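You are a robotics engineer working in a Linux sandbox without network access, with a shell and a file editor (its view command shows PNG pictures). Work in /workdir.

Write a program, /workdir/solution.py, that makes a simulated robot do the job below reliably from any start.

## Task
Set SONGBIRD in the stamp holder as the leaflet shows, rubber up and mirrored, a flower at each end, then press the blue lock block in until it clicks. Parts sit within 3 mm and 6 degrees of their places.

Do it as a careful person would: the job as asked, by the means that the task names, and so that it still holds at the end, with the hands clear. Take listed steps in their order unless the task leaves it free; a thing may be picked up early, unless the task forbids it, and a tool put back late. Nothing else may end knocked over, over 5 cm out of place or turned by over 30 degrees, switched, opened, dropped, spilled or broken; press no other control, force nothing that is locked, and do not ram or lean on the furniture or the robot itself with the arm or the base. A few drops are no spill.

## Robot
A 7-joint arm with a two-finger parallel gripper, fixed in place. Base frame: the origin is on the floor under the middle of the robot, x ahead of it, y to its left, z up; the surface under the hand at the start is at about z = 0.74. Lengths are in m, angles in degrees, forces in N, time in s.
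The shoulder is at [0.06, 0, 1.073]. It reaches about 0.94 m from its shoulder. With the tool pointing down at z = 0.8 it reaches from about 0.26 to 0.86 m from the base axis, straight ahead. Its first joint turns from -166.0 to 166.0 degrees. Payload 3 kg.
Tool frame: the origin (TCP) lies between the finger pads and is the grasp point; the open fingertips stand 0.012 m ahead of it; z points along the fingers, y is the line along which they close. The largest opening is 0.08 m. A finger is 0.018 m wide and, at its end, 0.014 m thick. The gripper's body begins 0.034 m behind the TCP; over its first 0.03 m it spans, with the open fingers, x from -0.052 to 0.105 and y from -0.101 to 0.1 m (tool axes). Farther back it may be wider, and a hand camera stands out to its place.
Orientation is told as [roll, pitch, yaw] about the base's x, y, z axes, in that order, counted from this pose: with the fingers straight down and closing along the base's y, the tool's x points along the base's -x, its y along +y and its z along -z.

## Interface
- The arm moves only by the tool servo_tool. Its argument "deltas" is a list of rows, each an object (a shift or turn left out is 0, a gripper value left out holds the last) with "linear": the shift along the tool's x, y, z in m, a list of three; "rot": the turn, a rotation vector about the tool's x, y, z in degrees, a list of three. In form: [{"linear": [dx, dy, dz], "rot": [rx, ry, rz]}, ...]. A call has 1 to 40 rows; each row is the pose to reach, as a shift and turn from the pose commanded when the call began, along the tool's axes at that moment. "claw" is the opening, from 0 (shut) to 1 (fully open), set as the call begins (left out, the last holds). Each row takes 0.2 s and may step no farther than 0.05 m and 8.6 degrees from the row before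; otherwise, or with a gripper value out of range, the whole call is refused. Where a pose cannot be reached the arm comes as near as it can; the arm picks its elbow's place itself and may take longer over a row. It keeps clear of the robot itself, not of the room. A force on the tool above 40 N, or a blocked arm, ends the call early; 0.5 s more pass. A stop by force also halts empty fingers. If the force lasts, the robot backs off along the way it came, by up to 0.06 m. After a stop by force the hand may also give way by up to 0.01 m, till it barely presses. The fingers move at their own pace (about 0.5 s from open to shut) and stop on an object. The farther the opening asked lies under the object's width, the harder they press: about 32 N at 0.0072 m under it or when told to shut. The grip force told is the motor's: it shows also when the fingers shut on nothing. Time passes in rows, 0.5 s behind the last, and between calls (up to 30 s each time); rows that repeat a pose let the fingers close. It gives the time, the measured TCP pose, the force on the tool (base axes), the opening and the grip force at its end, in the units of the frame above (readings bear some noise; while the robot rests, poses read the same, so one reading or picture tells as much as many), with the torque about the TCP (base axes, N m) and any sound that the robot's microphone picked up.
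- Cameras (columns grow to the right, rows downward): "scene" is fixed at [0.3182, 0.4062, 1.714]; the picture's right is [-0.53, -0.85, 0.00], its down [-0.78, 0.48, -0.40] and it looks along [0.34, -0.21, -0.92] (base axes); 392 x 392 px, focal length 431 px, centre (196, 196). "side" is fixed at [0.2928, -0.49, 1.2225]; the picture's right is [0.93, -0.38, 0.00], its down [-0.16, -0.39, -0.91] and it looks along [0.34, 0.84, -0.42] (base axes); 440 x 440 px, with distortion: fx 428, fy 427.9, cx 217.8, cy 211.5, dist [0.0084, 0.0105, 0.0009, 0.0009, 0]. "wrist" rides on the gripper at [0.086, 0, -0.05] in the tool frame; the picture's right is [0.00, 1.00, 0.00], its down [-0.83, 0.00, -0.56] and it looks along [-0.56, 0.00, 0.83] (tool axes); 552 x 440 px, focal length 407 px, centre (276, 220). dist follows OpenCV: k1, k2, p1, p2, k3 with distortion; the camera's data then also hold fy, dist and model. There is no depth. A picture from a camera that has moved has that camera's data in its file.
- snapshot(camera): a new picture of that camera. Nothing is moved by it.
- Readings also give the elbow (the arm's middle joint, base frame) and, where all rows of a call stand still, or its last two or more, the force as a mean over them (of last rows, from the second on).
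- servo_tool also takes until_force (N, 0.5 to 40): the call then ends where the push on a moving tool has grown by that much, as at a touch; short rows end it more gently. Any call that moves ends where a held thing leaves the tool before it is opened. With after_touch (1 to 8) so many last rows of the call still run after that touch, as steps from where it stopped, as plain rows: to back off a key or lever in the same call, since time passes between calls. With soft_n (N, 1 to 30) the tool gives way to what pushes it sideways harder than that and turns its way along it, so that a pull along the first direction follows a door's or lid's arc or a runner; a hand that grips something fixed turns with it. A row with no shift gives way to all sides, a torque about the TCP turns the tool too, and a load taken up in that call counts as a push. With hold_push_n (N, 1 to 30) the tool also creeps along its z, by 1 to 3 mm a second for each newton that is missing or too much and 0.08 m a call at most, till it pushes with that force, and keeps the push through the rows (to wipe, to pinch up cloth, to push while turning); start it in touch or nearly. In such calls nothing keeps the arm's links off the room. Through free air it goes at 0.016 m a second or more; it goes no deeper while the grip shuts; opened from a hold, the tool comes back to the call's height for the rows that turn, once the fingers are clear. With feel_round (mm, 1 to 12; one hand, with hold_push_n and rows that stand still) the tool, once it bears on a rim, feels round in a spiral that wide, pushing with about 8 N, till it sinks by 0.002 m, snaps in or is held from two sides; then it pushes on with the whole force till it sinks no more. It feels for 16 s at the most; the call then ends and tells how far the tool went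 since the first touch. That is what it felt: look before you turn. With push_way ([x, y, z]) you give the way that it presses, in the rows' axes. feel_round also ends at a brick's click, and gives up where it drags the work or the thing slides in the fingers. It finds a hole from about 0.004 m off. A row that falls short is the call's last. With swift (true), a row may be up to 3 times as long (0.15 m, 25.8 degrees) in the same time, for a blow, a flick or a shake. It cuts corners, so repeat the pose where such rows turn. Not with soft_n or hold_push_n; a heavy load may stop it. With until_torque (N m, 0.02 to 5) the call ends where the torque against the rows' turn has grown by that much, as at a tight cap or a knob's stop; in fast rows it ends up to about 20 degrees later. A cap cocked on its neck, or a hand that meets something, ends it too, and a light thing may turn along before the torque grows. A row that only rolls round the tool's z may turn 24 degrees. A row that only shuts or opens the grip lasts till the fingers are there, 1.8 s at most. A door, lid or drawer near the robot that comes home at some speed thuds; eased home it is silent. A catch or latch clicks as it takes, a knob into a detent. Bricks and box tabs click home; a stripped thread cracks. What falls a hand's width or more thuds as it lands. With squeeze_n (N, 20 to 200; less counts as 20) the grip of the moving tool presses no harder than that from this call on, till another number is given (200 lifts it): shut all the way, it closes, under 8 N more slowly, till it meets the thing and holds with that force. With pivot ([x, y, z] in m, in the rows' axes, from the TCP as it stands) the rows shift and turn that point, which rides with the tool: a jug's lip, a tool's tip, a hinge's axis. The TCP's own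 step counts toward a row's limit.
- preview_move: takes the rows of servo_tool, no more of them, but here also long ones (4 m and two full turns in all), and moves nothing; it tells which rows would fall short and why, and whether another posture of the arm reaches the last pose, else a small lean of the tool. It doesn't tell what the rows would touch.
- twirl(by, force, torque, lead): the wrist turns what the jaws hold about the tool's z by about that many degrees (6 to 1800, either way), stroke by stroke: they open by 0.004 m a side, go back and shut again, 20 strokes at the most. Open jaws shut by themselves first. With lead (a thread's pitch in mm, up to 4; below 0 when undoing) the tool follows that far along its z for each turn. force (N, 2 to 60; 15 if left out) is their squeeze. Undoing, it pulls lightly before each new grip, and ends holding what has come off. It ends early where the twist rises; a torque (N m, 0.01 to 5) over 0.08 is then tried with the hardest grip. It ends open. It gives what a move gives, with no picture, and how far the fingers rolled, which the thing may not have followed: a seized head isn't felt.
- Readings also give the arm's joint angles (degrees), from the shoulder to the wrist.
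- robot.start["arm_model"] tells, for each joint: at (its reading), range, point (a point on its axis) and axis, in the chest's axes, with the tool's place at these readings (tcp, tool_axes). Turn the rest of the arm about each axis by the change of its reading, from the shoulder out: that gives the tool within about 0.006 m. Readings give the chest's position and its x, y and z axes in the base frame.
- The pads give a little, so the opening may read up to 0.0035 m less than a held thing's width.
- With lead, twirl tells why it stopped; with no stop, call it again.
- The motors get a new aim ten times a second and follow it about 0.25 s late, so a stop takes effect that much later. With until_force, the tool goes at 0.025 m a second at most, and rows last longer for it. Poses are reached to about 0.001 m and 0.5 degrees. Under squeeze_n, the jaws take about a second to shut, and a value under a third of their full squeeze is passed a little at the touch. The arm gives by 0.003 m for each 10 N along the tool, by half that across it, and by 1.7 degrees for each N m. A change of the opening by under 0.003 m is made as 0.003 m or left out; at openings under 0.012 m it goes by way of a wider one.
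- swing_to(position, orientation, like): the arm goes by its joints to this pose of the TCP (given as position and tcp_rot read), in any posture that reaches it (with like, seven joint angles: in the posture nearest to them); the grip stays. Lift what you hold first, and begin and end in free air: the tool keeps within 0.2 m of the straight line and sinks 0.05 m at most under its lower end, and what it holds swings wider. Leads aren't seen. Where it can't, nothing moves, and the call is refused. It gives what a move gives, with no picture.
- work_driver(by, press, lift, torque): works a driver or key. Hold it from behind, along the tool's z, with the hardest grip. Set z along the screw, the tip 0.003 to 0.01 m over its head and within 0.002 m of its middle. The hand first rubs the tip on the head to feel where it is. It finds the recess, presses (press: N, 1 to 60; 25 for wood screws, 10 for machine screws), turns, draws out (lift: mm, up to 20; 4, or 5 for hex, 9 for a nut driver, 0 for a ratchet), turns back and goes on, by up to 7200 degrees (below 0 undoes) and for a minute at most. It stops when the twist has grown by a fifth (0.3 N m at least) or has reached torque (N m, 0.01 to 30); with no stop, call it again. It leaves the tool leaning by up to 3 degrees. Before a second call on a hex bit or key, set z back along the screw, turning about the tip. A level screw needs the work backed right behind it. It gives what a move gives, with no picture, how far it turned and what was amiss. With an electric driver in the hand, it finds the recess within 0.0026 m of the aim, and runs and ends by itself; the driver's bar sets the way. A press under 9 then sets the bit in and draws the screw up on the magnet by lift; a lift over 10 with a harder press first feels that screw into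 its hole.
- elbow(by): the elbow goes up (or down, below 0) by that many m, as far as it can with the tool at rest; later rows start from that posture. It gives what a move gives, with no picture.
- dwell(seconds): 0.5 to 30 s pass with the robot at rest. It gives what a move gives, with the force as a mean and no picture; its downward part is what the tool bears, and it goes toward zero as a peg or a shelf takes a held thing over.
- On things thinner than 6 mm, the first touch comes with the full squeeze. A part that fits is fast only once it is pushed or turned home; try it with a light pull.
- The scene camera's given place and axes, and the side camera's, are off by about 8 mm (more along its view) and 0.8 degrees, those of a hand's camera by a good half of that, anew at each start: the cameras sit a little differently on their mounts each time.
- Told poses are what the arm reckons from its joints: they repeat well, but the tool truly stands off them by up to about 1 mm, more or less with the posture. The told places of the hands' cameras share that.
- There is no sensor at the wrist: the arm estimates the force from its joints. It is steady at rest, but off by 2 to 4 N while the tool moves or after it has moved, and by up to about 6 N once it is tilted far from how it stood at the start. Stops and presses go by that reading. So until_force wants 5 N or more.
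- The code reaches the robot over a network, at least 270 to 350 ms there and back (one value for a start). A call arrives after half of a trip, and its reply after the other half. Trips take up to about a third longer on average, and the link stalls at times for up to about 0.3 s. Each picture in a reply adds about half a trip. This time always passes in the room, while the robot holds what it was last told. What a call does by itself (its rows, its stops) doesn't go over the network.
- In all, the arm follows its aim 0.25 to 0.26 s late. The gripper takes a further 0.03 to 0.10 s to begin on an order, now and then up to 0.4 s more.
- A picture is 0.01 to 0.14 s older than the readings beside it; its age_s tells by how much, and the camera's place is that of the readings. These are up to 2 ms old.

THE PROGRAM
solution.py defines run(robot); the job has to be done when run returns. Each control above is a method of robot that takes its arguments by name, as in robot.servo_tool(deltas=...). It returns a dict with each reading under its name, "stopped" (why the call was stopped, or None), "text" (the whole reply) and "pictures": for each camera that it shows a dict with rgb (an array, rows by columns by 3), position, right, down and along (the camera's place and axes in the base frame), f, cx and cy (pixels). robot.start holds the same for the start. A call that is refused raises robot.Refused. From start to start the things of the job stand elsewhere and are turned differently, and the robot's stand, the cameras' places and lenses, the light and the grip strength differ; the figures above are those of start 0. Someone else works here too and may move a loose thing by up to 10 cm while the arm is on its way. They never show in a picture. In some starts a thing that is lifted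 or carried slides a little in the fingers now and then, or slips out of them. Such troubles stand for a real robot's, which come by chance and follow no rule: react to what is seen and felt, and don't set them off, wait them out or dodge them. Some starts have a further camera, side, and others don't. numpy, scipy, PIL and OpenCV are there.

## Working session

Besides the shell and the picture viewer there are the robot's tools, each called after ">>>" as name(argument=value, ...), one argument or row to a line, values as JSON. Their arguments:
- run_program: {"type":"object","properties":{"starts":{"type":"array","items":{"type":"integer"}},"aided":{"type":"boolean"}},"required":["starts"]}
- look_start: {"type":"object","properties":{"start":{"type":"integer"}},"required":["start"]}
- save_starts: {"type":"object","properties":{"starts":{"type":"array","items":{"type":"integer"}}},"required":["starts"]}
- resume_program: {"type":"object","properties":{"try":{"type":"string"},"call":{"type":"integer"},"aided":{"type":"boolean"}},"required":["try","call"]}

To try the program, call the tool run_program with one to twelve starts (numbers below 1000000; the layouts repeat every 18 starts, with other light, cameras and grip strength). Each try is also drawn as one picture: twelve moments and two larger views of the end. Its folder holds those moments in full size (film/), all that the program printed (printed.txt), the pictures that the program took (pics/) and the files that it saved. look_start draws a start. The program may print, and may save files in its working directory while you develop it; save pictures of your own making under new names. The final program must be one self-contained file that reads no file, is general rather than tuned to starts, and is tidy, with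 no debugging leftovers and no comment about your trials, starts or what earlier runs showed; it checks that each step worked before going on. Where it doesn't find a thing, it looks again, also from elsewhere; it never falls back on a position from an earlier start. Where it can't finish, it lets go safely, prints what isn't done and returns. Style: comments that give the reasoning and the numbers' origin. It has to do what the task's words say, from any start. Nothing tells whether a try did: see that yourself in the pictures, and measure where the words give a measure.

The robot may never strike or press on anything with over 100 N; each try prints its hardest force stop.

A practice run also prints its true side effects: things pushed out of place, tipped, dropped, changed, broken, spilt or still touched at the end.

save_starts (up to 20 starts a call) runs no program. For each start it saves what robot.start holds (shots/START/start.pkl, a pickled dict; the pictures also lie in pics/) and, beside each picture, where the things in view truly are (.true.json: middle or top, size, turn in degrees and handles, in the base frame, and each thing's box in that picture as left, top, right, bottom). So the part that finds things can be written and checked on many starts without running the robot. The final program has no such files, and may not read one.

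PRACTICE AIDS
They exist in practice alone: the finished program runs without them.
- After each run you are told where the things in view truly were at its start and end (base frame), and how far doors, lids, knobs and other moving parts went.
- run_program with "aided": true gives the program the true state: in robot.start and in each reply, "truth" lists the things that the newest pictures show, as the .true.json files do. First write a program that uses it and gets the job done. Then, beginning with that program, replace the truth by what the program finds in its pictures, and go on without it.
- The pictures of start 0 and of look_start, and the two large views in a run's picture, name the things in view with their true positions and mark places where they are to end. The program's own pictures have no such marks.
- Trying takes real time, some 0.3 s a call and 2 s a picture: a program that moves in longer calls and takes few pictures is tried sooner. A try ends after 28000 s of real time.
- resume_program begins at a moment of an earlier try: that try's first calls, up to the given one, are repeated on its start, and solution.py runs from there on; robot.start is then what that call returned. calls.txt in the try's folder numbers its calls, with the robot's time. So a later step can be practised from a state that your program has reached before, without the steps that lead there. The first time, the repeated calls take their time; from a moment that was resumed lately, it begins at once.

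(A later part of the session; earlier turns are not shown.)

```bash
cd /workdir/dev; sed -n 1,430p p4.py
```

```text
# ------------------------------------------------------------------------------------ the job

class Job:
    """What is known of the bench, and the steps of the work."""

    def __init__(self, robot):
        self.arm = Arm(robot)
        self.mat = self.holder = self.leaflet = None
        self.holder_home = None     # where the holder lay before the robot shifted it
        self.shifts = 0
        self.loose = []             # the blocks that lie about
        self.row = []               # the parts that are set, with their poses in the holder's frame
        self.checked = True         # whether the row has been seen to be right since it was last disturbed
        self.locked = False
        self.held = None            # the block in the fingers, with its pose in the tool's frame
        self.gripped = None         # that pose as it was when gripped, or after its last slide
        self.slipped = None         # the block that last slipped out, at the place where it did

    # ---------------------------------------------------------------- room

    def level_at(self, point):
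        """The height of what a block would stand on there: the mat or the table."""
        on_mat = np.all(abs(self.mat.inv()(point)[:2]) < MAT_HALF)
        return self.mat.p[2] - (0 if on_mat else MAT_THICKNESS)

    def leaflet_box(self):
        """The leaflet and its prop; till it is found, all places where it could stand."""
        if self.leaflet:
            return Box(self.leaflet, (-4 * MM, -LEAFLET_HALF - 8 * MM, -0.1), (0.25, LEAFLET_HALF + 8 * MM, 0.31))
        # The scene camera alone places the mat only to about 30 mm.
        foot = LEAFLET_FOOT - (0 if self.arm.calibrated else 30 * MM)
        return Box(self.mat @ Pose([foot, 0, -MAT_THICKNESS], turn('y', LEAFLET_LEAN - 2)), (0, -1, -0.1), (0.5, 1, 0.32))

    def tall_boxes(self):
        return [self.leaflet_box(), *(Box(self.mat, *wall) for wall in WALLS)]

    def holder_boxes(self):
        return [Box(self.holder, BASE_LOW, BASE_HIGH),
                Box(self.holder, (-RIM_HALF[0], -RIM_HALF[1], BASE_HIGH[2]), (*RIM_HALF, 0))]

    def past_edge(self, points):
        """How far the points lie past the mat's near edge; below 0 they are over the bare table."""
        return self.mat.inv()(points)[..., 0] + MAT_HALF[0]

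    def row_boxes(self):
        return [part.shape.box(self.holder @ part.pose) for part in self.row]

    def held_boxes(self, tool):
        return [self.held.shape.box(tool @ self.held.pose)] if self.held else []

    def rail_boxes(self):
        return [Box(self.mat, *rail) for rail in RAILS]

    def obstacles(self, but=()):
        return [Box(self.mat, (-2, -2, -1), (2, 2, -MAT_THICKNESS)),
                Box(self.mat, (-MAT_HALF[0], -MAT_HALF[1], -1), (*MAT_HALF, 0)),
                *self.tall_boxes(), *self.rail_boxes(), *self.holder_boxes(), *self.row_boxes(),
                *(block.box for block in self.loose if block not in but)]

    def on_holder(self, block):
        """Whether a loose block lies in or on the holder rather than beside it."""
        x, y, z = self.holder.inv()(block.pose.p)
        return abs(x) < BASE_HIGH[0] and abs(y) < BASE_HIGH[1] and z > BASE_HIGH[2]

    def stands(self, block):
        """Whether it stands upright on the mat or the table, which is where a scan finds it."""
        return block.upright and abs(block.pose.p[2] - HALF_HEIGHT - self.level_at(block.pose.p)) < 4 * MM

    def headroom(self, tool):
        """How far hand and load are above the level for travel: 9 mm over a filled holder."""
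        top = self.mat.p[2] + 44 * MM
        if self.holder:
            top = max(top, self.holder(rectangle(*RIM_HALF, 16 * MM))[:, 2].max(),
                      *(block.pose.p[2] + norm(block.shape.half) for block in self.loose))
        boxes = hand_boxes(tool, self.arm.opening) + self.held_boxes(tool)
        return min(box.pose.p[2] - abs(box.pose.R[2]) @ box.half for box in boxes) - top - 9 * MM

    def above(self, tool):
        """The pose, raised to the level for travel if it is lower."""
        return tool.shifted(max(0, -self.headroom(tool)) * UP)

    def off_leaflet(self, tool):
        """Whether the hand is clear there of the leaflet and the walls."""
        return least_gap(hand_boxes(tool, FULL_OPENING), self.tall_boxes()) > MM

    def route(self, goal):
        """A way through free air to the goal: straight, or else drawn back from the leaflet. A block
        is carried at 0.1 m a second, so that it doesn't fly far if it slips."""
        start, step = self.above(self.arm.aim), 0.02 if self.held else 0.035
        for back in (0, 0.03, 0.06, 0.1, 0.15):
            away = -back * self.mat.R[:, 0]
            corners = [start, start.shifted(away), goal.shifted(away), goal] if back else [start, goal]
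            poses = [self.above(pose) for a, b in zip(corners, corners[1:]) for pose in between(a, b, step)]
            if all(self.off_leaflet(pose) and stretch(pose) < 0.716 for pose in poses[:-1]):
                return [start] + poses if norm(start.p - self.arm.aim.p) > MM else poses
        raise Trouble('found no free way')

    def follow(self, corners, step=0.04, **options):
        """Moves straight from corner to corner, minding what is held. Gives why it stopped, if so."""
        corners = [self.arm.aim] + corners
        stopped = self.arm.run([pose for a, b in zip(corners, corners[1:]) for pose in between(a, b, step)], **options)
        if self.held and self.arm.opening < self.width_held() - 4 * MM:
            self.slipped, self.held = Block(self.held.kind, self.arm.pose @ self.held.pose), None
            raise Trouble(f'{self.slipped.kind} slipped out of the fingers')
        return stopped

    def travel(self, goal, **options):
        for _ in range(2):
            self.arm.raise_elbow()
            stopped = self.follow(self.route(goal), 0.045, **options)
            if not stopped:
                return
        raise Trouble(f'a move was stopped: {stopped}')

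    def lower(self, tool):
        """Goes down to the pose, or till the force grows by 8 N. A stop takes 0.25 s, so the last
        4 mm, where a touch is due, are done at 4 mm a second. Gives why it stopped, if so."""
        near = tool.shifted(4 * MM * UP)
        return self.follow([near], 3 * MM, until_force=8) or self.follow([tool], 0.8 * MM, until_force=8)

    def width_held(self):
        return 2 * self.held.shape.half[abs(self.held.pose.R[1]).argmax()]

    # ---------------------------------------------------------------- looking

    def look(self):
        """A wrist picture with the fingers masked, and what they hold measured and masked."""
        view = self.arm.look()
        if self.held:
            self.measure_held(view)
        for box in finger_boxes(view.tool, self.arm.opening) + self.held_boxes(view.tool):
            view.cover(box.corners(), 5 if self.arm.calibrated else 45)     # a mount 10 mm off: 45 pixels
        return view

    def measure_held(self, view):
        """Measures how the block sits in the fingers. Its distance from the camera shows poorly, so
        it is taken to sit as it was gripped unless another pose fits clearly better: first one that
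        has slid up or down, and only if none fits, one that has slid aside or swung."""
        tool, kind = view.tool, self.held.kind
        edges = all_edges(kind, self.row_boxes() + self.holder_boxes())

        def fitted(aside, down, swing):
            guess = tool @ self.gripped.nudged(np.array([aside * MM, 0, 0, 0, swing * DEG, 0]), np.eye(3))
            pose, _, support = fit(guess.shifted(-down * MM * UP), edges, [view], (6, 3, 1.5),
                                   (0.3, 0.5, 1, 0.2, 0.15 + abs(swing) / 5, 0.5), tool.R)
            return colour_match(view, kind, pose) + support[0] / 2 + support[1:].sum() / 4, tool.inv() @ pose

        score, self.held.pose = fitted(0, 0, 0)
        for guesses, margin in ((grid([0], (-4, -2, 2, 4, 6, 8, 10), [0]), 0.08),
                                (grid((-3, 0, 3), (-3, 0, 3, 6, 9), (0, -10, 10, -20, 20)), 0.4)):
            best, pose = max((fitted(*guess) for guess in guesses), key=lambda found: found[0])
            log('   searched', round(score, 2), round(best, 2), self.gripped.step_to(pose, np.eye(3)) / np.repeat([MM, DEG], 3)) if best > score + margin else None  # DEV
            if best > score + margin:
                score, self.held.pose = best, pose
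                self.gripped = pose
            if score > 1.2:     # a true fit scores about 1.5
                break
        log('held', round(score, 2), self.gripped.step_to(self.held.pose, np.eye(3)) / np.repeat([MM, DEG], 3), fmt(self.held.pose))  # DEV

    def look_at(self, target, distance, yaw=None, pitch=30, merit=None):
        """Takes a picture of the target from the reachable pose nearest to that yaw (else the present
        one) and pitch. The camera looks straight down at a pitch of 34; 0 has the fingers plumb."""
        yaw = lean_and_yaw(self.arm.aim)[1] if yaw is None else yaw
        # The fingers hide the picture's foot, so the target is put 6 degrees over its middle.
        ahead = (self.arm.seat @ self.arm.mount)(distance * np.array([0, -0.1, 1]))
        choices = []
        for way, lean in grid(yaw + np.arange(-180, 180, 15), (30, 20, 10, 0, -10, -20)):
            R = turn('yz', [lean, way]) @ TOOL_DOWN
            tool = Pose(target - R @ ahead, R)
            if reachable(tool):
                cost = abs(lean_and_yaw(tool)[1] - yaw) / 10 + abs(lean - pitch)
                choices.append((cost - (merit(tool(self.arm.seat.p)) if merit else 0), tool))
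        for _, tool in sorted(choices, key=lambda choice: choice[0]):
            if self.headroom(tool) >= 0 and self.off_leaflet(tool):
                self.travel(tool)
                return self.look()
        raise Trouble('found no place to look from')

    def locate_mat(self):
        """Finds the mat roughly, by the scene camera, or failing that by the wrist camera."""
        z = TABLE_Z + MAT_THICKNESS
        for camera in ('scene', 'wrist', 'scene'):
            self.mat = find_mat([View(self.arm.robot.snapshot(camera=camera)['pictures'][camera])], z, 5 * MM)
            if self.mat:
                return
            # The arm may be in the way: swing it aside, level, about the base.
            self.arm.move(Pose(R=turn('z', -25 * np.sign(self.arm.aim.p[1]))) @ self.arm.aim)
        raise Trouble('found no mat')

    def locate_holder(self):
        """Searches for the holder, first where it was or at the mat's near edge, then all around."""
        spots = [self.mat([x, y, 0]) for x, y in ((-0.11, 0), (0, 0), (-0.11, 0.2), (-0.11, -0.2), (-0.25, 0))]
        for pitch, (spot, way) in zip(itertools.cycle((30, 15)), itertools.product(
                ([self.holder.p] if self.holder else []) + spots, (0, 90))):
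            view = self.look_at(spot, 0.38, bearing(spot) + way, pitch)
            found = find_holder(view, self.mat.p[2] - BASE_LOW[2])
            log('holder found', fmt(found))  # DEV
            if found:
                if not (self.holder and found.near(self.holder, 20 * MM, 10)):
                    self.holder_home = found
                self.holder = found
                return view
        raise Trouble('found no holder')

    def calibrate(self):
        """Finds the camera's true seat: the one with which views from all round agree on the rim."""
        views = [self.locate_holder()]
        mount, holder = self.arm.mount, self.holder
        for way, pitch in ((-70, 0), (-30, 30), (20, 0), (70, 30), (120, 0), (170, 30)):
            view = self.look_at(holder.p, 0.25, bearing(holder.p) + way, pitch)
            *fitted, support = fit(holder, rim_edges(), views + [view], (24, 14, 8, 4, 2, 2), (10, 10, 10, 3, 3, 3),
                                   mount=mount)
            if support.min() > 0.7:     # else it has caught a wrong edge
                views.append(view)
                holder, mount = fitted
            log('calibrate', fmt(holder), Pose().step_to(mount, np.eye(3)) / np.repeat([MM, DEG], 3), support)  # DEV
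        if len(views) < 6:
            raise Trouble('the views of the holder do not agree')
        self.holder = self.holder_home = holder
        self.arm.mount = mount
        if holder.tilt < 0.7:       # lying flat, it tells the mat's level
            self.mat = self.mat.at_height(holder.p[2] + BASE_LOW[2])
        for view in views:
            view.cam = view.told @ mount
        return views

    def locate_leaflet(self):
        """Finds the leaflet, so that the hand may go beside it and closer to it."""
        views = [self.look_at(self.mat([0.19, y, 0.03]), 0.35, self.mat.yaw, 0) for y in (0.15, -0.15)]
        self.leaflet = find_leaflet(views, self.mat)

    def scan(self, view):
        """Brings the list of loose blocks up to date with a picture. Gives those that it shows."""
        fixed = self.holder_boxes() + self.row_boxes() + [block.box for block in self.loose if not self.stands(block)]
        seen = []
        for reader, mask, height, areas in ((read_glyph, view.red > 0.5, 25 * MM, (30, 330)),
                                            (read_lock, view.blue, 12 * MM, (400, 1300))):
            for patch, middle in blobs(view, mask, self.mat.p[2] + height, *areas):
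                middle = view.on_level(view.project(middle), self.level_at(middle) + height)
                if self.leaflet_box().distance(middle) < 0 or any(box.cuts(view.cam.p, middle, 1) for box in fixed):
                    continue
                others = fixed + [block.box for block in self.loose if norm(block.pose.p - middle) > 22 * MM]
                block = reader(view, patch, middle, others)
                if block:
                    seen.append(self.note(read_foot(view, block, others) if block.kind in TWO_WAY else block))
        # A block whose place now shows bare mat has been moved.
        for block in [block for block in self.loose if block not in seen]:
            spots = block.pose(grid((-0.6, 0, 0.6), (-0.6, 0, 0.6), [0.5]) * block.shape.half)
            if np.mean(view.sample(view.green * view.open, spots)) > 0.6:
                log('gone', block.kind, fmt(block.pose))  # DEV
                self.loose.remove(block)
        log('scan', ' '.join(f'{b.kind}{"" if b.sure else "?"}{miss(b)}' for b in seen))  # DEV
        return seen

    def note(self, block):
        """Enters a sighting. Gives the entry, which keeps the closer look if the block has not moved."""
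        flipped = block.pose @ Pose(R=turn('z', 180))
        for known in self.loose:
            if known.kind == block.kind and norm(known.pose.p - block.pose.p) < 12 * MM:
                if not block.sure and known.pose.near(flipped, 12 * MM, 25):
                    block.pose = flipped
                sure = block.sure or (known.sure and known.pose.near(block.pose, 12 * MM, 25))
                if block.seen_from < known.seen_from + 0.03 or not known.pose.near(block.pose, 3 * MM, 6):
                    known.pose, known.seen_from = block.pose, block.seen_from
                known.sure = sure
                return known
        # There is one block of each kind but the flower, and no two blocks share a place.
        self.loose = [known for known in self.loose if norm(known.pose.p - block.pose.p) >= 12 * MM
                      and (known.kind != block.kind or block.kind == 'flower')] + [block]
        return block

    def missing(self):
        """The kinds still needed that have not been found."""
        have = [block.kind for block in self.loose]
        need = ROW[len(self.row):]
        return [kind for kind in set(need) if need.count(kind) > have.count(kind)]

    def survey(self, views):
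        """Looks the mat over, places it exactly and lists the blocks on it."""
        side = 1 if self.mat.inv()(self.arm.aim.p)[1] > 0 else -1
        for y in side * np.array([0.3, 0.1, -0.1, -0.3]):
            spot = self.mat([0.04, y, 0])
            views.append(self.look_at(spot, 0.3, bearing(spot)))
        self.mat = find_mat(views, self.mat.p[2], 2 * MM) or self.mat
        self.arm.calibrated = True
        log('mat', fmt(self.mat))  # DEV
        for view in views:
            self.scan(view)

    def cover_known(self, view, margin):
        for box in self.row_boxes() + [block.box for block in self.loose]:
            view.cover(box.corners(), margin)

    def strays(self, view):
        """Spots on and near the mat where the picture shows some small thing that is not known."""
        self.cover_known(view, 6)
        border = along_loop(self.mat(rectangle(*MAT_HALF)), 4 * MM)[0]
        ends = [grid((side * TROUGH_END, side * BASE_HIGH[0]), (BASE_LOW[1], BASE_HIGH[1]), (BASE_LOW[2], 0)) for side in (-1, 1)]
        for points in [*(box.corners() for box in self.rail_boxes()),
                       *map(self.holder, [*ends, LABEL, grid([PIN_X], [0], (0, -TROUGH_DEPTH))]),
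                       *([p, p - MAT_THICKNESS * UP] for p in border if self.holder_boxes()[0].distance(p) > 0)]:
            view.cover(points, 6)
        near = Box(self.mat, (-0.38, -0.52, -1), (LEAFLET_FOOT, 0.52, 1))
        return [spot for spot in odd_spots(view, self.mat.p[2] + 20 * MM) if near.distance(spot) < 0]

    def examine(self, kinds, spot):
        """Looks from four sides for a block of one of these kinds that lies any way up at the spot,
        and enters it. A lock is always read in this way: from above it looks alike on all faces."""
        views = [self.look_at(spot, 0.2, bearing(spot) + way, 0) for way in (-70, 10, 90, 170)]
        for view in views:
            self.scan(view)
        self.loose = [block for block in self.loose if block.kind != 'lock' or 'lock' not in kinds]
        if any(norm(block.pose.p - spot) < 25 * MM and block.kind in kinds for block in self.loose):
            return
        others = self.row_boxes() + self.holder_boxes()[:1] + [block.box for block in self.loose]
        for view in views:
            self.cover_known(view, 2)
        found = [(*fitted, kind) for kind in kinds if (fitted := read_tumbled(views, kind, spot, others))]
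        if found:
            _, pose, kind = max(found, key=lambda scored: scored[0])
            flat = settled(SHAPES[kind], pose, self.level_at(pose.p))
            self.note(Block(kind, flat if flat.near(pose, 3 * MM, 5) else pose, seen_from=0.2))

    def search(self):
        """Looks for missing parts: where one slipped out, then all over the mat and the table around
        it, each time from another side. Whatever is odd in a picture is looked at closely."""
        places = [(self.slipped.pose.at_height(self.mat.p[2]).p, 0.33, way) for way in (0, 90)] if self.slipped else []
        side = 1 if self.mat.inv()(self.arm.aim.p)[1] > 0 else -1
        for row, (x, way) in enumerate(((0.08, 60), (-0.08, 0), (-0.24, 90), (0.08, -60))):
            places += [(self.mat([x, y, 0]), 0.27, way) for y in side * (-1) ** row * np.linspace(0.38, -0.38, 5)]
        doubt_lock, self.slipped = self.slipped and self.slipped.kind == 'lock', None
        tried = []
        for place, distance, way in places:
            log('missing', self.missing())  # DEV
            view = self.look_at(place, distance, bearing(place) + way)
            for block in self.scan(view):
                if block.kind == 'lock' and doubt_lock:
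                    self.examine(['lock'], block.pose.p)
            for spot in self.strays(view):
                if self.missing() and not any(norm(spot - old) < 12 * MM for old in tried):
                    log('odd spot', self.mat.inv()(spot) / MM)  # DEV
                    tried.append(spot)
                    self.examine(self.missing(), spot)
            if not self.missing():
                return
        raise Trouble(f'could not find {", ".join(self.missing())}')

    def find_foot(self, block):
        """Looks at the end faces of a block that could be either way round."""
        others = self.holder_boxes() + [other.box for other in self.loose if other is not block]
        eyes = []

        def merit(eye):
            side = np.sign(block.pose.inv()(eye)[1])
            face = block.pose(grid((-4, 4), [13.5 * side], (-5, 8)) * MM)
            hidden = any(box.cuts(eye, face, 1).any() for box in others)
            again = any(norm(eye - old) < 0.05 for old in eyes)
            return 200 * (abs(unit(eye - block.pose.p) @ block.pose.R[:, 1]) - hidden - again)

        while not block.sure and block in self.loose and len(eyes) < 3:
            view = self.look_at(block.pose.p, 0.19, pitch=0, merit=merit)
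            eyes.append(view.cam.p)
            self.scan(view)

    def track_holder(self, views, reaches, spread):
        """Refits the holder's pose to new pictures, if it is about where it was."""
        pose, _, support = fit(self.holder, rim_edges(self.row_boxes()), views, reaches, spread, self.holder.R)
        log('holder', self.holder.step_to(pose, self.holder.R) / np.repeat([MM, DEG], 3), support, fmt(pose))  # DEV
        if support.min() < 0.75:
            return False
        self.holder = pose
        return True

    def view_holder(self):
        """Two views of the holder, to which its pose has been fitted. They stand 15 degrees to either
        side of it: that gives the height of both long edges, and the parts hide neither."""
        for _ in range(3):
            sides = sorted(self.holder(grid([0], (-0.07, 0.07), [0])), key=lambda spot: norm(spot - self.arm.aim.p))
            views = [self.look_at(spot, 0.28) for spot in sides]
            if self.track_holder(views, (12, 8, 4, 2, 1.5), (5, 5, 5, 3, 3, 3)):
                return views
            self.locate_holder()
        raise Trouble('lost sight of the holder')

    def check_row(self):
        """Measures where the holder and each part of the row stand. From the first part that is
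        missing or off its place, the parts count as loose again."""
        views = self.view_holder()
        sound = len(self.row)
        found = []
        for index, part in enumerate(self.row):
            is_lock = part.kind == 'lock'
            edges = block_edges(part.kind, self.holder_boxes()[1:] * is_lock, on_mat=False, body=is_lock)
            fits = [fit(self.holder @ part.pose.shifted([along * MM, 0, 0]), edges, views, (4, 2, 1.5),
                        (2, 1, 2, 0.5, 0.5, 1), self.holder.R) for along in (0, 3)]
            pose, _, support = max(fits, key=lambda fitted: fitted[2].mean())
            match = max(colour_match(view, part.kind, pose) for view in views)
            part.pose = self.holder.inv() @ pose
            off = place_in_row(index).step_to(part.pose, np.eye(3))
            log('  row', part.kind, off / np.repeat([MM, DEG], 3), support, round(match, 2))  # DEV
            found.append(match > 0.5 and support.max() > 0.6)
            # The task allows 3 mm and 6 degrees; the rest is left for the error of measuring. The
            # lock stands up to 2 mm high till it is pressed.
            if not (found[-1] and norm(off[:2]) < 2.5 * MM and abs(off[2]) < (4 if is_lock else 2.5) * MM
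                    and norm(off[3:]) < 4 * DEG):
                sound = min(sound, index)
        log('ROW BAD from', sound) if sound < len(self.row) else None  # DEV
        self.loose += [Block(part.kind, self.holder @ part.pose, True)
                       for part, is_there in zip(self.row[sound:], found[sound:]) if is_there]
        del self.row[sound:]
        self.checked = True
        self.scan(views[1])

    # ---------------------------------------------------------------- picking up and putting down

    def overhang(self, held):
        """How far the fingers stand out past the face of a part held like that towards its neighbour."""
        tips = held.inv()(grid((-FINGER_HALF, FINGER_HALF), [0], (-8 * MM, FINGER_TIP)))
        return max(0, -SHAPES[ROW[len(self.row)]].half[0] - tips[:, 0].min()) if self.row else 0

    def fits_in_row(self, held):
        """Whether a part held like that (pose in the tool's frame) can be lowered into its place."""
        tool = self.holder @ place_in_row(len(self.row)) @ held.inv()
        return (reachable(tool) and reachable(self.above(tool)) and self.off_leaflet(tool)
                and norm(lean_and_yaw(tool)[0]) < 15 * DEG and abs(held.R[1, 1]) > 0.99 and self.overhang(held) < 2.5 * MM
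                and least_gap(finger_boxes(tool, 2 * HALF_LENGTH), self.holder_boxes()) > -MM)

    def room_for(self, tool, width, obstacles):
```

```bash
cd /workdir/dev; sed -n 431,842p p4.py
```

```text
        """The widest opening up to 4 mm a side with which the hand is clear there, and the room left."""
        if not (reachable(tool) and least_gap(body_boxes(tool), obstacles) > 0 and reachable(self.above(tool))):
            return None
        for side in (4 * MM, 3 * MM, 2 * MM):
            gap = least_gap(finger_boxes(tool, width + 2 * side), obstacles)
            if gap > 0.6 * side:
                return width + 2 * side, min(side, gap)
        return None

    def setting_grip(self, block):
        """The best grip from which the block goes straight into the row, or None.

        The fingers take it by its ends, with their tips 13 mm over its foot so that they stay 3 mm
        over the rim, and so far to the LOCK side that they don't overhang its neighbour.
        """
        if not block.upright:
            return None
        least = max(0, FINGER_HALF + 0.8 * MM - block.shape.half[0])
        yaw, obstacles, grips = lean_and_yaw(self.arm.aim)[1], self.obstacles([block]), []
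        for about, way, more in grid((0, 180) if block.kind in ('flower', 'lock') else [0], (0, 180), (0, 2, 4)):
            shift = least + more * MM
            grip = Pose([shift, 0, 13 * MM], turn('z', way) @ TOOL_DOWN)
            turned = block.pose @ Pose(R=turn('z', about))
            room = shift < block.shape.half[0] - MM and self.room_for(turned @ grip, 2 * HALF_LENGTH, obstacles)
            if room and self.fits_in_row(grip.inv()):
                yaws = [yaw] + [lean_and_yaw(at @ grip)[1] for at in (turned, self.holder @ place_in_row(len(self.row)))]
                cost = np.sum(abs(np.diff(yaws))) / 200 + more - 2 * room[1] / MM
                grips.append(Grip(cost, turned @ grip, room[0], turned))
        return min(grips, key=lambda grip: grip.cost, default=None)

    def any_grip(self, block, limit=np.inf, without=()):
        """The best grip by which the block can be lifted at all, if one costs less than the limit.
        Where reach or room leave no other way, the fingers take it askew, by two of its edges."""
        yaw, obstacles, best = lean_and_yaw(self.arm.aim)[1], self.obstacles([block, *without]), None
        for skew in (0, 10, -10, 20, -20):
            frame = Pose(block.pose.p, turn('z', skew) @ block.pose.R)
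            for cost, grip in ways_to_grip(block.kind, tuple(block.pose.R[2].round(2))):
                cost += abs(skew)
                if cost >= limit:
                    break
                tool = frame @ grip
                room = self.room_for(tool, 2 * abs(tool.R[:, 1] @ block.pose.R) @ block.shape.half, obstacles)
                if room:
                    cost += (abs(lean_and_yaw(tool)[1] - yaw) / 200 + 4 - room[1] / MM
                             + max(0, stretch(tool) - 0.7) / (2 * MM))
                    if cost < limit:
                        limit, best = cost, Grip(cost, tool, room[0], block.pose)
        return best

    def line_up(self, block, choose_grip):
        """Looks at a standing block from over its grip until that grip holds good, and gives it."""
        grip = choose_grip(block)
        for _ in range(4):
            if not grip:
                break
            self.travel(self.above(grip.tool).shifted(15 * MM * UP), claw=grip.opening / FULL_OPENING)
            if not self.stands(block):
                return grip
            if block not in self.scan(self.look()):
                # The fingers may hide it.
                block.seen_from = np.inf
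                if block not in self.loose or block not in self.scan(self.look_at(block.pose.p, 0.2)):
                    self.loose = [other for other in self.loose if other is not block]
                    raise Trouble(f'{block.kind} is not where it was')
                self.travel(self.above(grip.tool))
            planned, grip = grip, choose_grip(block)
            if grip and grip.tool.near(planned.tool, 8 * MM, 10):
                return grip
        raise Trouble(f'could not line up over {block.kind}')

    def pick(self, block, choose_grip):
        """Lifts the block and measures how it sits in the fingers."""
        _, tool, opening, block.pose = self.line_up(block, choose_grip)
        log('pick', block.kind, fmt(tool), 'opening', opening)  # DEV
        # The fingers come down along the two faces that they are to hold, from 12 mm over the top.
        across = tool.R[:, 1]
        lift = unit(UP - across * across[2]) * (block.box.corners()[:, 2].max() + 24 * MM - tool.p[2])
        self.follow([self.above(tool.shifted(lift)), tool.shifted(lift)], claw=opening / FULL_OPENING)
        stopped = self.follow([tool], 4 * MM, until_force=8)
        if stopped and not self.arm.pose.near(tool, 2.5 * MM, 3):
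            block.seen_from = np.inf
            self.loose = [other for other in self.loose if other is not block or self.stands(block)]
            raise Trouble(f'the fingers met something beside {block.kind}')
        self.arm.grip(0)
        in_hand = self.arm.pose.inv() @ block.pose
        self.gripped = in_hand.shifted([0, -in_hand.p[1], 0])
        self.held = Block(block.kind, self.gripped, block.sure)
        self.loose.remove(block)
        # The pads give, so the opening reads up to 3.5 mm under the width; the rubber adds 1.7 mm.
        if not self.width_held() - 4 * MM < self.arm.opening < 2 * abs(in_hand.R[1]) @ block.shape.half + 2 * MM:
            self.slipped, self.held = block, None
            self.arm.grip(opening)
            raise Trouble(f'the fingers did not close on {block.kind}')
        self.follow([self.above(self.arm.aim)], 0.015)
        self.look()

    def release(self):
        """Opens by 3.5 mm a side, which is clear of the block and of its neighbours, and rises."""
        self.arm.grip(self.arm.opening + 8 * MM)
        self.held = None
        self.follow([self.above(self.arm.aim)], 0.02)

    def free_places(self):
        """Spots on the mat with room for the fingers on all sides, roomy and near ones first."""
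        spots = self.mat(grid(np.arange(-0.12, 0.07, 0.02), np.arange(-0.38, 0.39, 0.02), [0]))
        boxes = [block.box for block in self.loose] + self.holder_boxes()
        room = np.min([box.distance(spots + 15 * MM * UP) for box in boxes], 0)
        far = np.maximum(norm((spots - SHOULDER)[:, :2]) - 0.68, 0)
        cost = norm(spots - self.arm.aim.p) + 0.5 * norm(spots - self.holder.p) + 5 * far - 4 * np.minimum(room, 0.08)
        return [spots[i] for i in np.argsort(cost) if room[i] > 40 * MM]

    def letting_go(self, spot, way):
        """The tool's pose at that yaw that has the held block touch the mat at the spot."""
        R = turn('yz', [best_release(self.held.shape, self.held.pose)[1], way]) @ TOOL_DOWN
        turned = Pose(R=R @ self.held.pose.R)
        return turned.shifted(spot - turned(self.held.shape.body)[:, 2].min() * UP) @ self.held.pose.inv()

    def place_to_put(self):
        """A free spot and a yaw of the hand that leave the held block fit for what comes next: to be
        stood up further, or to go into the row. Failing that, any free spot."""
        held, yaw, obstacles, spare = self.held, lean_and_yaw(self.arm.aim)[1], self.obstacles(), None
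        for spot in self.free_places()[:40]:
            for way in yaw + np.array(sorted(range(-180, 180, 20), key=abs)):
                tool = self.letting_go(spot, way)
                if not self.room_for(tool, self.arm.opening, obstacles):
                    continue
                spare = spare or (spot, way)
                block = Block(held.kind, settled(held.shape, tool @ held.pose, spot[2]))
                if not block.upright:
                    fit_for_more = self.any_grip(block, 100 * quarter_turns(-block.pose.R[2]) - 50)
                else:
                    fit_for_more = not self.is_next(block) or self.setting_grip(block)
                if fit_for_more:
                    return spot, way
        if not spare:
            raise Trouble(f'found no free place for {held.kind}')
        return spare

    def put_down(self):
        """Sets the held block down on a free spot, upright if the grip allows."""
        held, (spot, way) = self.held, self.place_to_put()
        self.travel(self.above(self.letting_go(spot, way)))
        self.scan(self.look())
        tool = self.letting_go(spot, way)
        log('put down', held.kind, fmt(tool @ held.pose), fmt(tool))  # DEV
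        if least_gap(hand_boxes(tool, self.arm.opening + 8 * MM) + self.held_boxes(tool.shifted(3 * MM * UP)),
                     self.obstacles()) < 0:
            raise Trouble(f'the place for {held.kind} is not free')
        self.follow([self.above(tool), tool.shifted(30 * MM * UP)], 0.02)
        self.lower(tool)
        self.release()
        pose = tool @ held.pose
        if pose.tilt < 4 and held.kind != 'lock':
            self.loose.append(Block(held.kind, settled(held.shape, pose, spot[2]), held.sure))
        else:
            self.examine([held.kind], pose.p)

    # ---------------------------------------------------------------- setting

    def tool_for(self, along, up):
        """The tool's pose that holds the part so far along the row and over its place."""
        return self.holder @ place_in_row(len(self.row)).shifted([along, 0, up]) @ self.held.pose.inv()

    def sight(self):
        """Measures the held part and the rim in one picture, so that the arm's own error drops out.
        Gives the part's offset from its place, or None if the rim is not where it was."""
        view = self.look()
        # So short a piece of the rim says little about the holder's tilt, which is therefore kept.
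        if not self.track_holder([view], (8, 4, 2, 1.5), (1.5, 1.5, 1.5, 0.05, 0.05, 0.5)):
            return None
        offset = (self.holder.inv() @ view.tool @ self.held.pose).p - place_in_row(len(self.row)).p
        log('offset', offset / MM)  # DEV
        return offset

    def insert(self):
        """Lowers the held part into the trough a little way off its neighbour and slides it up to it."""
        index, kind = len(self.row), self.held.kind
        # From over the trough's middle neither end is in the picture, so first look from near the
        # end on the camera's side.
        side = np.sign(self.tool_for(0, 0).R[:, 0] @ self.holder.R[:, 0])
        self.travel(self.above(self.tool_for(side * max(0, 0.06 - side * place_in_row(index).p[0]), 0)))
        if self.sight() is None:
            raise Trouble('the holder is not where it was')
        ahead = max(0, self.row[-1].pose.p[0] - place_in_row(index - 1).p[0]) if self.row else 0
        gap = 0 if kind == 'lock' else ahead + self.overhang(self.held.pose) + 2 * MM
        over = TROUGH_DEPTH + 20 * MM       # 4 mm over the neighbours' rubber
        self.follow([self.above(self.tool_for(gap, 0)), self.tool_for(gap, over)])
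        for _ in range(3):
            if self.sight() is None:
                raise Trouble('the holder has moved')
            if not self.fits_in_row(self.held.pose):
                raise Trouble(f'{kind} has slid in the fingers')
            self.follow([self.tool_for(gap, over)])
            if self.thread_lock() if kind == 'lock' else self.seat_block(gap):
                self.row.append(Block(kind, place_in_row(index), True))
                self.checked = False
                return self.release()
            self.follow([self.arm.aim.shifted(15 * MM * UP), self.tool_for(gap, over)], 0.01)
        self.held.sure = False      # so it is put down and looked at afresh
        raise Trouble(f'{kind} did not go in')

    def seat_block(self, gap):
        """Gives whether the block went down into the trough; if so, it has been slid to its place."""
        self.lower(self.tool_for(gap, 0.6 * MM))
        offset = self.sight()
        if offset is None or offset[2] > 3 * MM:
            return False
        self.follow([self.tool_for(self.overhang(self.held.pose), 0.6 * MM)], MM)
        return True

    def thread_lock(self):
        """Gives whether the hole in the lock's foot went over the pin, whose top is 9 mm over the
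        trough's floor. The hole's chamfer takes up about 1 mm; the trough guides the lock across,
        so only the places along it need to be tried."""
        self.arm.clicked = False
        for along in (0, -1, 1, -2, 2):
            self.follow([self.tool_for(along * MM, 12 * MM)], 3 * MM, until_force=8)
            self.follow([self.tool_for(along * MM, 2.5 * MM)], 0.8 * MM, until_force=11)
            offset = self.sight()
            if offset is None or offset[2] < 5.5 * MM:
                return offset is not None
            self.follow([self.arm.aim.shifted(4 * MM * UP)], 2 * MM)
        return False

    def press_lock(self):
        """Presses on the lock with the shut fingertips, harder and harder till it clicks."""
        tools = [self.holder @ place_in_row(len(ROW) - 1) @ Pose((HALF_HEIGHT + FINGER_TIP) * UP, turn('z', way) @ TOOL_DOWN)
                 for way in (0, 180)]
        tool = min(tools, key=lambda t: (not reachable(t), abs(lean_and_yaw(t)[1] - lean_and_yaw(self.arm.aim)[1])))
        on_holder = self.holder.inv() @ tool
        self.travel(self.above(tool), claw=0)
        if not self.track_holder([self.look()], (8, 4, 2, 1.5), (1.5, 1.5, 1.5, 0.05, 0.05, 0.5)):
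            raise Trouble('the holder has moved')
        self.follow([self.holder @ on_holder.shifted(7 * MM * UP)], 0.01)
        self.follow([self.holder @ on_holder.shifted(-4 * MM * UP)], MM, until_force=6)
        for force in (15, 22, 30):      # push fits take up to about 25 N
            self.arm.push(force)
            if self.arm.clicked:
                break
        else:
            self.follow([self.arm.aim.shifted(self.arm.aim.R[:, 2] * 5 * MM)], 0.5 * MM, until_force=8)
        self.follow([self.holder @ on_holder.shifted(12 * MM * UP)], 3 * MM)
        self.locked, self.checked = self.arm.clicked, False
        if not self.locked:
            raise Trouble('the lock did not click')

    def firmness(self, holder):
        """By what margin the holder bears the row and a push on its pin without tipping over the mat's
        edge. It does where its pin and a spot 10 mm past its middle are over the mat, where it is all
        off the mat, and where it leans from the edge, about square to it, its LOCK end on the table."""
        past, middle, pin = self.past_edge(holder(grid((-10 * MM, 0, PIN_X), [0], [0])))
        return max(min(past, pin), -self.past_edge(holder(rectangle(*BASE_HIGH[:2]))).max(),
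                   -middle if middle - pin > 0.9 * PIN_X else -1)

    def firm_place(self):
        """The nearest free place where the holder is firm, or None. It is lifted level to the first
        pose given and rests at the second. It stays within 45 mm and 25 degrees of where it lay."""
        home, now, choices = self.holder_home, self.holder, []
        blocks = [block.box for block in self.loose] + self.rail_boxes()
        for x, y, yaw in grid(range(-45, 46, 5), (0, -20, 20), range(-25, 26, 5)):
            level = Pose(home.p + self.mat.R @ [x * MM, y * MM, 0], turn('z', home.yaw + yaw))
            level = level.at_height(self.mat.p[2] - BASE_LOW[2])
            firmness = self.firmness(level)
            if np.hypot(x, y) > 45 or firmness < 8 * MM:
                continue
            step = now.step_to(level, np.eye(3))
            room = least_gap([Box(now.nudged(k * step, np.eye(3)), BASE_LOW, BASE_HIGH) for k in (0.5, 1)], blocks)
            leans = self.past_edge(level.p) < 0
            if room > 6 * MM:
                # Margin counts most, then room for the fingers beside the blocks; leaning comes last.
                cost = (-10 * min(firmness, 20 * MM) - min(room, 25 * MM) + 0.2 * norm(step[:3]) + 0.02 * norm(step[3:])
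                        + leans * (0.2 + self.past_edge(level([PIN_X, 0, 0])) - self.past_edge(level.p) + PIN_X))
                choices.append((cost, level))
        if not choices:
            return None
        level = min(choices, key=lambda choice: choice[0])[1]
        if self.past_edge(level.p) > 0:
            return level, level
        edge = self.mat @ Pose([-MAT_HALF[0], 0, 0])
        lean = np.arcsin(MAT_THICKNESS / self.past_edge(level(rectangle(*BASE_HIGH[:2]))).min())
        return level, edge @ Pose(R=turn('y', lean / DEG)) @ edge.inv() @ level

    def steady_holder(self):
        """Shifts a holder that would tip, by the rim's long walls at its middle. Gives whether it did."""
        log('firmness', self.firmness(self.holder) / MM, self.past_edge(self.holder([[0, 0, 0], [PIN_X, 0, 0]])) / MM)  # DEV
        places = self.shifts < 3 and self.firmness(self.holder) < 5 * MM and self.firm_place()
        if not places:
            return False
        self.shifts += 1
        level, rest = places
        log('shift holder', fmt(self.holder), fmt(rest))  # DEV
        # The fingertips stay 2 mm over the base.
        grips = [Pose((BASE_HIGH[2] + 2 * MM + FINGER_TIP) * UP, turn('z', way) @ TOOL_DOWN) for way in (0, 180)]
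        grip = min(grips, key=lambda g: (not (reachable(self.holder @ g) and reachable(rest @ g)),
                                         abs(lean_and_yaw(self.holder @ g)[1] - lean_and_yaw(self.arm.aim)[1])))
        width = 2 * RIM_HALF[1]
        self.travel(self.above(self.holder @ grip).shifted(30 * MM * UP), claw=(width + 10 * MM) / FULL_OPENING)
        if not self.track_holder([self.look()], (8, 4, 2, 1.5), (1.5, 1.5, 1.5, 0.05, 0.05, 0.5)):
            raise Trouble('the holder has moved')
        self.follow([self.holder @ grip.shifted(25 * MM * UP)])
        if self.follow([self.holder @ grip], 5 * MM, until_force=8):
            raise Trouble('the fingers met something beside the holder')
        self.arm.grip(0)
        if -4 * MM < self.arm.opening - width < 1.5 * MM:
            lift = 4 * MM * UP
            start = Pose(self.holder.p, turn('z', self.holder.yaw)).at_height(level.p[2])
            self.follow([(pose @ grip).shifted(lift) for pose in (start, level, rest)], 3 * MM)
            self.follow([(rest @ grip).shifted(-MM * UP)], 0.8 * MM, until_force=6)
            self.holder = self.arm.pose @ grip.inv()
        self.arm.grip(width + 10 * MM)
        self.follow([self.above(self.arm.aim)], 0.02)
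        self.checked = False
        return True

    # ---------------------------------------------------------------- what to do next

    def is_next(self, block):
        return len(self.row) < len(ROW) and block.kind == ROW[len(self.row)]

    def lift(self, block):
        """Lifts a block in any way. If there is no room for that, finds out where the leaflet really
        stands, and at last lifts a part away that is in the hand's way. The spares are left alone."""
        if not self.any_grip(block) and not self.leaflet:
            self.locate_leaflet()
        if self.any_grip(block):
            return self.pick(block, self.any_grip)
        for other in sorted(self.loose, key=lambda other: norm(other.pose.p - block.pose.p))[1:4]:
            if other.kind in ROW and self.any_grip(block, without=[other]) and self.any_grip(other):
                return self.pick(other, self.any_grip)
        raise Trouble(f'found no way to grip {block.kind}')

    def fetch(self):
        """Takes the next part of the row: fit for setting if it can, else to be put down anew."""
        block = min(filter(self.is_next, self.loose),
                    key=lambda b: (b.upright, not self.setting_grip(b), norm(b.pose.p - self.arm.aim.p)))
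        if block.upright:
            self.find_foot(block)
        if block in self.loose and block.sure and self.setting_grip(block):
            self.pick(block, self.setting_grip)
        elif block in self.loose:
            self.lift(block)

    def step(self):
        """Does what is due next, going by what was last seen."""
        strewn = [block for block in self.loose if self.on_holder(block)]
        if not self.arm.calibrated:
            self.locate_mat()
            self.survey(self.calibrate())
        elif self.held:
            if strewn or not (self.is_next(self.held) and self.held.sure and self.fits_in_row(self.held.pose)):
                self.put_down()
            elif not self.checked:
                self.check_row()
            else:
                self.insert()
        elif self.missing() and not self.locked:
            self.search()
        elif strewn and not self.locked:
            self.checked = False
            self.lift(max(strewn, key=lambda block: self.holder.inv()(block.pose.p) @ [1, 0, 20]))
        elif not self.checked:
            self.check_row()
        elif len(self.row) == len(ROW):
            self.press_lock()
        elif not self.steady_holder():
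            log('=====', ROW[len(self.row)])  # DEV
            self.fetch()

    def back_off(self):
        """Gets the hand into free air, letting go of anything that it did not mean to hold."""
        if not self.held and self.arm.opening > 5 * MM and self.arm.reading['grip_force'] > 5:
            self.arm.grip(self.arm.opening + 8 * MM)
        if self.mat:
            self.follow([self.above(self.arm.aim)], 0.02)

    def attempt(self, *steps):
        """Gives whether the steps all worked."""
        try:
            for step in steps:
                step()
            return True
        except (Trouble, self.arm.robot.Refused) as trouble:
            print(trouble)
            log('TROUBLE', trouble)  # DEV
            self.checked = False
            return False

    def work(self):
        """Goes on till the lock has clicked and the row has been checked once more, or till nothing
        has been gained for long: a part takes 3 to 12 steps, and a step that fails counts as 4."""
        most = patience = 0
        while not (self.locked and self.checked) and patience < 45:
            if not self.attempt(self.step):
                self.attempt(self.back_off)
                patience += 3
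            patience += 1
            if self.checked and len(self.row) > most:
                most, patience = len(self.row), 0
        if self.held and not self.attempt(self.put_down):
            self.attempt(self.back_off, self.put_down)
        self.attempt(self.back_off)


def run(robot):
    job = Job(robot)
    job.work()
    if len(job.row) < len(ROW):
        print('Not done: not in place are', ', '.join(ROW[len(job.row):]) + '.')
    if not job.locked:
        print('Not done: the lock block has not clicked.')
    elif len(job.row) == len(ROW):
        print('Done: SONGBIRD is set and the lock block has clicked.')
```

```bash
cd /workdir/dev; python3 rep.py 18; grep -n "ROW BAD" -B14 ../runs/018_start13/log.txt | cut -c1-170 | tail -40
```

```text
018_start13 cpu 35.26 Not done | #109 I is not where it was; #125 the fingers met something beside I; odd; tumbled I 0.62 0.66 t176.1]; odd; tumbled I 0.36 1.0 t168.8]; odd; tumbled I 0.88 0.81 t89.7]; #423 snap 22; #432 ROW BAD from 6
018_start14 cpu 24.34 Done: SO | shift; #165 G slipped out of the fingers; #257 slid 0,5,0; #301 lock slipped out of the fingers; tumbled lock 0.92 0.95 t0.2]; #334 slid 0,2,-0; #344 snap 22
018_start17 cpu 19.61 Done: SO | #231 O is not where it was; #238 O slipped out of the fingers; odd; #359 snap 22
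018_start19 cpu 133.2 Not done | odd; tumbled G 0.44 1.0 t168.2]; odd; tumbled G 0.49 0.21 t151.5]; shift; #80 slid 0,3,-0; #215 slid 0,2,0; #261 N is not where it was; #369 lock slipped out of the fingers; tumbled lock 0.83 0.95 t90.9]; tumbled lock 0.99 0.94 t0.4]; #450 ROW BAD from 9; odd; tumbled flower 0.63 0.11 t108.3]; odd; tumbled flower 0.53 0.19 t138.9]; odd; tumbled flower 0.49 0.94 t152.5]; odd; tumbled flower 0.54 0.36 t66.5]; odd; tumbled flower 0.7 0.25 t119.7]; tumbled lock 0.87 0.95 t0.5]; leaflet; #569 found no way to grip flower; #574 found no way to grip flower; #579 found no way to grip flower; #584 found no way to grip flower; #589 found no way to grip flower; #594 found no way to grip flower
018_start24 cpu 31.37 Done: SO | odd; tumbled I 0.38 1.0 t127.5]; odd; FLIP; #292 S slipped out of the fingers; #304 S slipped out of the fingers; odd; #360 flower slipped out of the fingers; #399 slid 0,2,-0; #413 snap 30
018_start25 cpu 29.10 Done: SO | shift; #215 G did not go in; #252 G did not go in; #265 ROW BAD from 4; #273 thud; #273 B slipped out of the fingers; #315 slid 0,2,-0; #487 snap 22
018_start29 cpu 71.42 Done: SO | odd; tumbled O 0.32 1.0 t167.6]; tumbled I 0.35 1.0 t129.3]; tumbled S 0.3 1.0 t173.3]; tumbled G 0.32 1.0 t100.8]; odd; tumbled O 0.38 1.0 t135.1]; tumbled G 0.4 1.0 t131.2]; odd; tumbled O 0.39 0.96 t126.1]; tumbled G 0.32 1.0 t99.4]; odd; shift; #400 snap 22
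018_start33 cpu 16.99 Done: SO | #293 snap 15
018_start34 cpu 31.51 Done: SO | odd; tumbled I 0.4 0.97 t134.7]; odd; tumbled I 0.34 1.0 t129.7]; odd; #372 snap 22
787-   move [448.8 517.5 978.9 y-37.6 t150.0]  err [ 0.16 -0.02 -0.95 -0.15  0.37  0.1 ] t 767.2 F [-1.8, -0.1, 0.9] w 0.0 J [ 57  25   4  99 -35  65 -65]  
788-   look #432
789-holder [-0.93  0.57 -0.05  0.09 -0.03  0.07] [1.   0.92] [446.1 433.2 777.5 y-37.5 t0.3]
790-  row flower [0.42 0.02 0.72 0.05 0.07 0.25] [1. 1.] 0.84
791-  row D [0.27 0.06 0.7  0.75 0.07 0.2 ] [1. 1.] 0.79
792-  row R [ 0.06 -0.2   0.8  -0.27  0.33  0.14] [0.99 0.96] 0.77
793-  row I [-0.27 -0.11  0.64  0.03 -0.    0.14] [1.   0.57] 0.72
794-  row B [-0.3   0.11  0.61  0.25 -0.    0.06] [1.   0.99] 0.8
795-  row G [-0.36  0.14  0.62 -0.12 -0.09  0.06] [1.  0.9] 0.74
796-  row N [ 0.16  0.72  2.61 -0.03 -0.09  0.03] [0.44 1.  ] 0.72
797-  row O [ 0.14 -0.08  0.77  0.04 -0.04  0.12] [0.97 0.93] 0.74
798-  row S [ 0.24 -0.31  1.14  0.   -0.04  0.46] [0.98 0.98] 0.75
799-  row flower [ 0.57 -0.02  0.64 -0.02 -0.04  0.11] [0.97 1.  ] 0.79
800-  row lock [ 0.44  0.    0.5   0.04 -0.03  0.03] [0.53 0.75] 0.71
801:ROW BAD from 6
```

```bash
cd /workdir/dev; grep -n "ROW BAD" -B30 ../runs/018_start19/log.txt | cut -c1-200 | tail -60
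```

```text
792-   move [543.1 170.8 793.1 y-4.6 t179.5] {'until_force': 11} err [ 0.54  0.11  6.39 -0.03 -0.05  0.41] t 791.6 F [0.4, 1.7, -0.4] w 0.0254 J [  12   24    7  134   -6   22 -152] stopped in row 10:
793-   look #440
794-held 1.05 [ 0.13  0.11 -1.1   0.04 -0.04  0.03] [0.7 0.1 12.0 y-179.7 t179.8]
795-holder [-0.    0.05  0.11  0.   -0.01  0.01] [1.] [625.2 163.8 776.7 y175.3 t0.3]
796-offset [-1.89 -0.5   8.88]
797-   move [543.6 170.9 803.5 y-4.2 t179.6]  err [-0.1  0.  -0.4  0.  -0.   0. ] t 794.5 F [0.2, 1.0, -1.6] w 0.0254 J [  11   23    7  134   -6   23 -152]  
798-   move [541.0 170.7 802.7 y-4.4 t179.6] {'until_force': 8} err [ 0.46  0.17  0.2  -0.02 -0.05 -0.25] t 795.8 F [1.5, 0.2, -0.9] w 0.0254 J [  12   23    7  134   -6   23 -152]  
799-   move [541.1 170.8 793.2 y-4.4 t179.6] {'until_force': 11} err [ 0.05  0.41 -0.1  -0.02 -0.05 -0.25] t 799.2 F [0.7, 0.7, -1.4] w 0.0254 J [  12   24    7  134   -6   22 -151]  
800-   look #444
801-held 0.99 [ 0.15  0.16 -1.09  0.03 -0.08 -0.13] [0.7 0.2 12.0 y-179.9 t179.9]
802-holder [ 0.   -0.06 -0.25 -0.   -0.01 -0.04] [1.] [625.3 163.9 776.5 y175.2 t0.3]
803-offset [ 0.61 -0.38  2.45]
804-   move [541.1 170.9 793.2 y-4.5 t179.6] {'claw': 0.4175} err [ 0.03  0.29 -0.07 -0.01 -0.04 -0.18] t 801.6 F [0.7, 0.6, -1.3] w 0.0334 J [  12   24    7  134   -6   22 -151]  
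805-   move [541.1 171.0 813.8 y-4.6 t179.6]  err [-0.18 -0.2   0.05 -0.01 -0.03 -0.12] t 803.0 F [0.0, 1.0, -0.5] w 0.0334 J [  11   21    8  135   -6   24 -152]  
806-   move [574.1 232.1 963.5 y-4.6 t150.0]  err [ 0.13 -0.05  0.28  0.19  0.19  0.11] t 805.1 F [1.3, 0.5, -0.6] w 0.0334 J [  29    5   -7  137  -48   17 -108]  
807-   look #448
808-   move [562.4 92.6 962.7 y-4.6 t150.0]  err [ 0.27 -0.41  0.03  0.28  0.18  0.04] t 807.7 F [3.5, 1.6, -1.4] w 0.0334 J [  20   -2  -15  148  -49    6 -123]  
809-   look #450
810-holder [-0.17 -0.77  0.33 -0.13  0.11  0.17] [1. 1.] [625.5 164.6 776.8 y175.4 t0.5]
811-  row flower [-0.01 -0.31  0.61  0.04 -0.1   0.01] [1. 1.] 0.77
812-  row D [-0.46 -0.18  0.52  0.18  0.42 -0.05] [0.97 1.  ] 0.73
813-  row R [-0.63 -0.23  0.42  0.01  0.44 -0.16] [1. 1.] 0.72
814-  row I [-0.77  0.03  0.73 -0.01  0.26 -0.11] [1. 1.] 0.59
815-  row B [-1.06 -0.09  0.54  0.12  0.17  0.14] [1. 1.] 0.7
816-  row G [-1.17  0.05  0.54 -0.04  0.11  0.05] [1. 1.] 0.67
817-  row N [-1.45 -0.37  0.49  0.02 -0.17  0.17] [0.99 0.97] 0.65
818-  row O [-1.7  -0.34  0.55  0.02 -0.24  0.02] [1. 1.] 0.68
819-  row S [-1.94  0.06  0.53  0.01 -0.11  0.25] [1. 1.] 0.68
820-  row flower [ 4.24 -0.32  0.27  0.03  0.01 -0.21] [0.44 0.5 ] 0.34
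821-  row lock [ 0.24 -0.38  0.54  0.07 -0.05 -0.18] [0.74 0.91] 0.8
822:ROW BAD from 9
```

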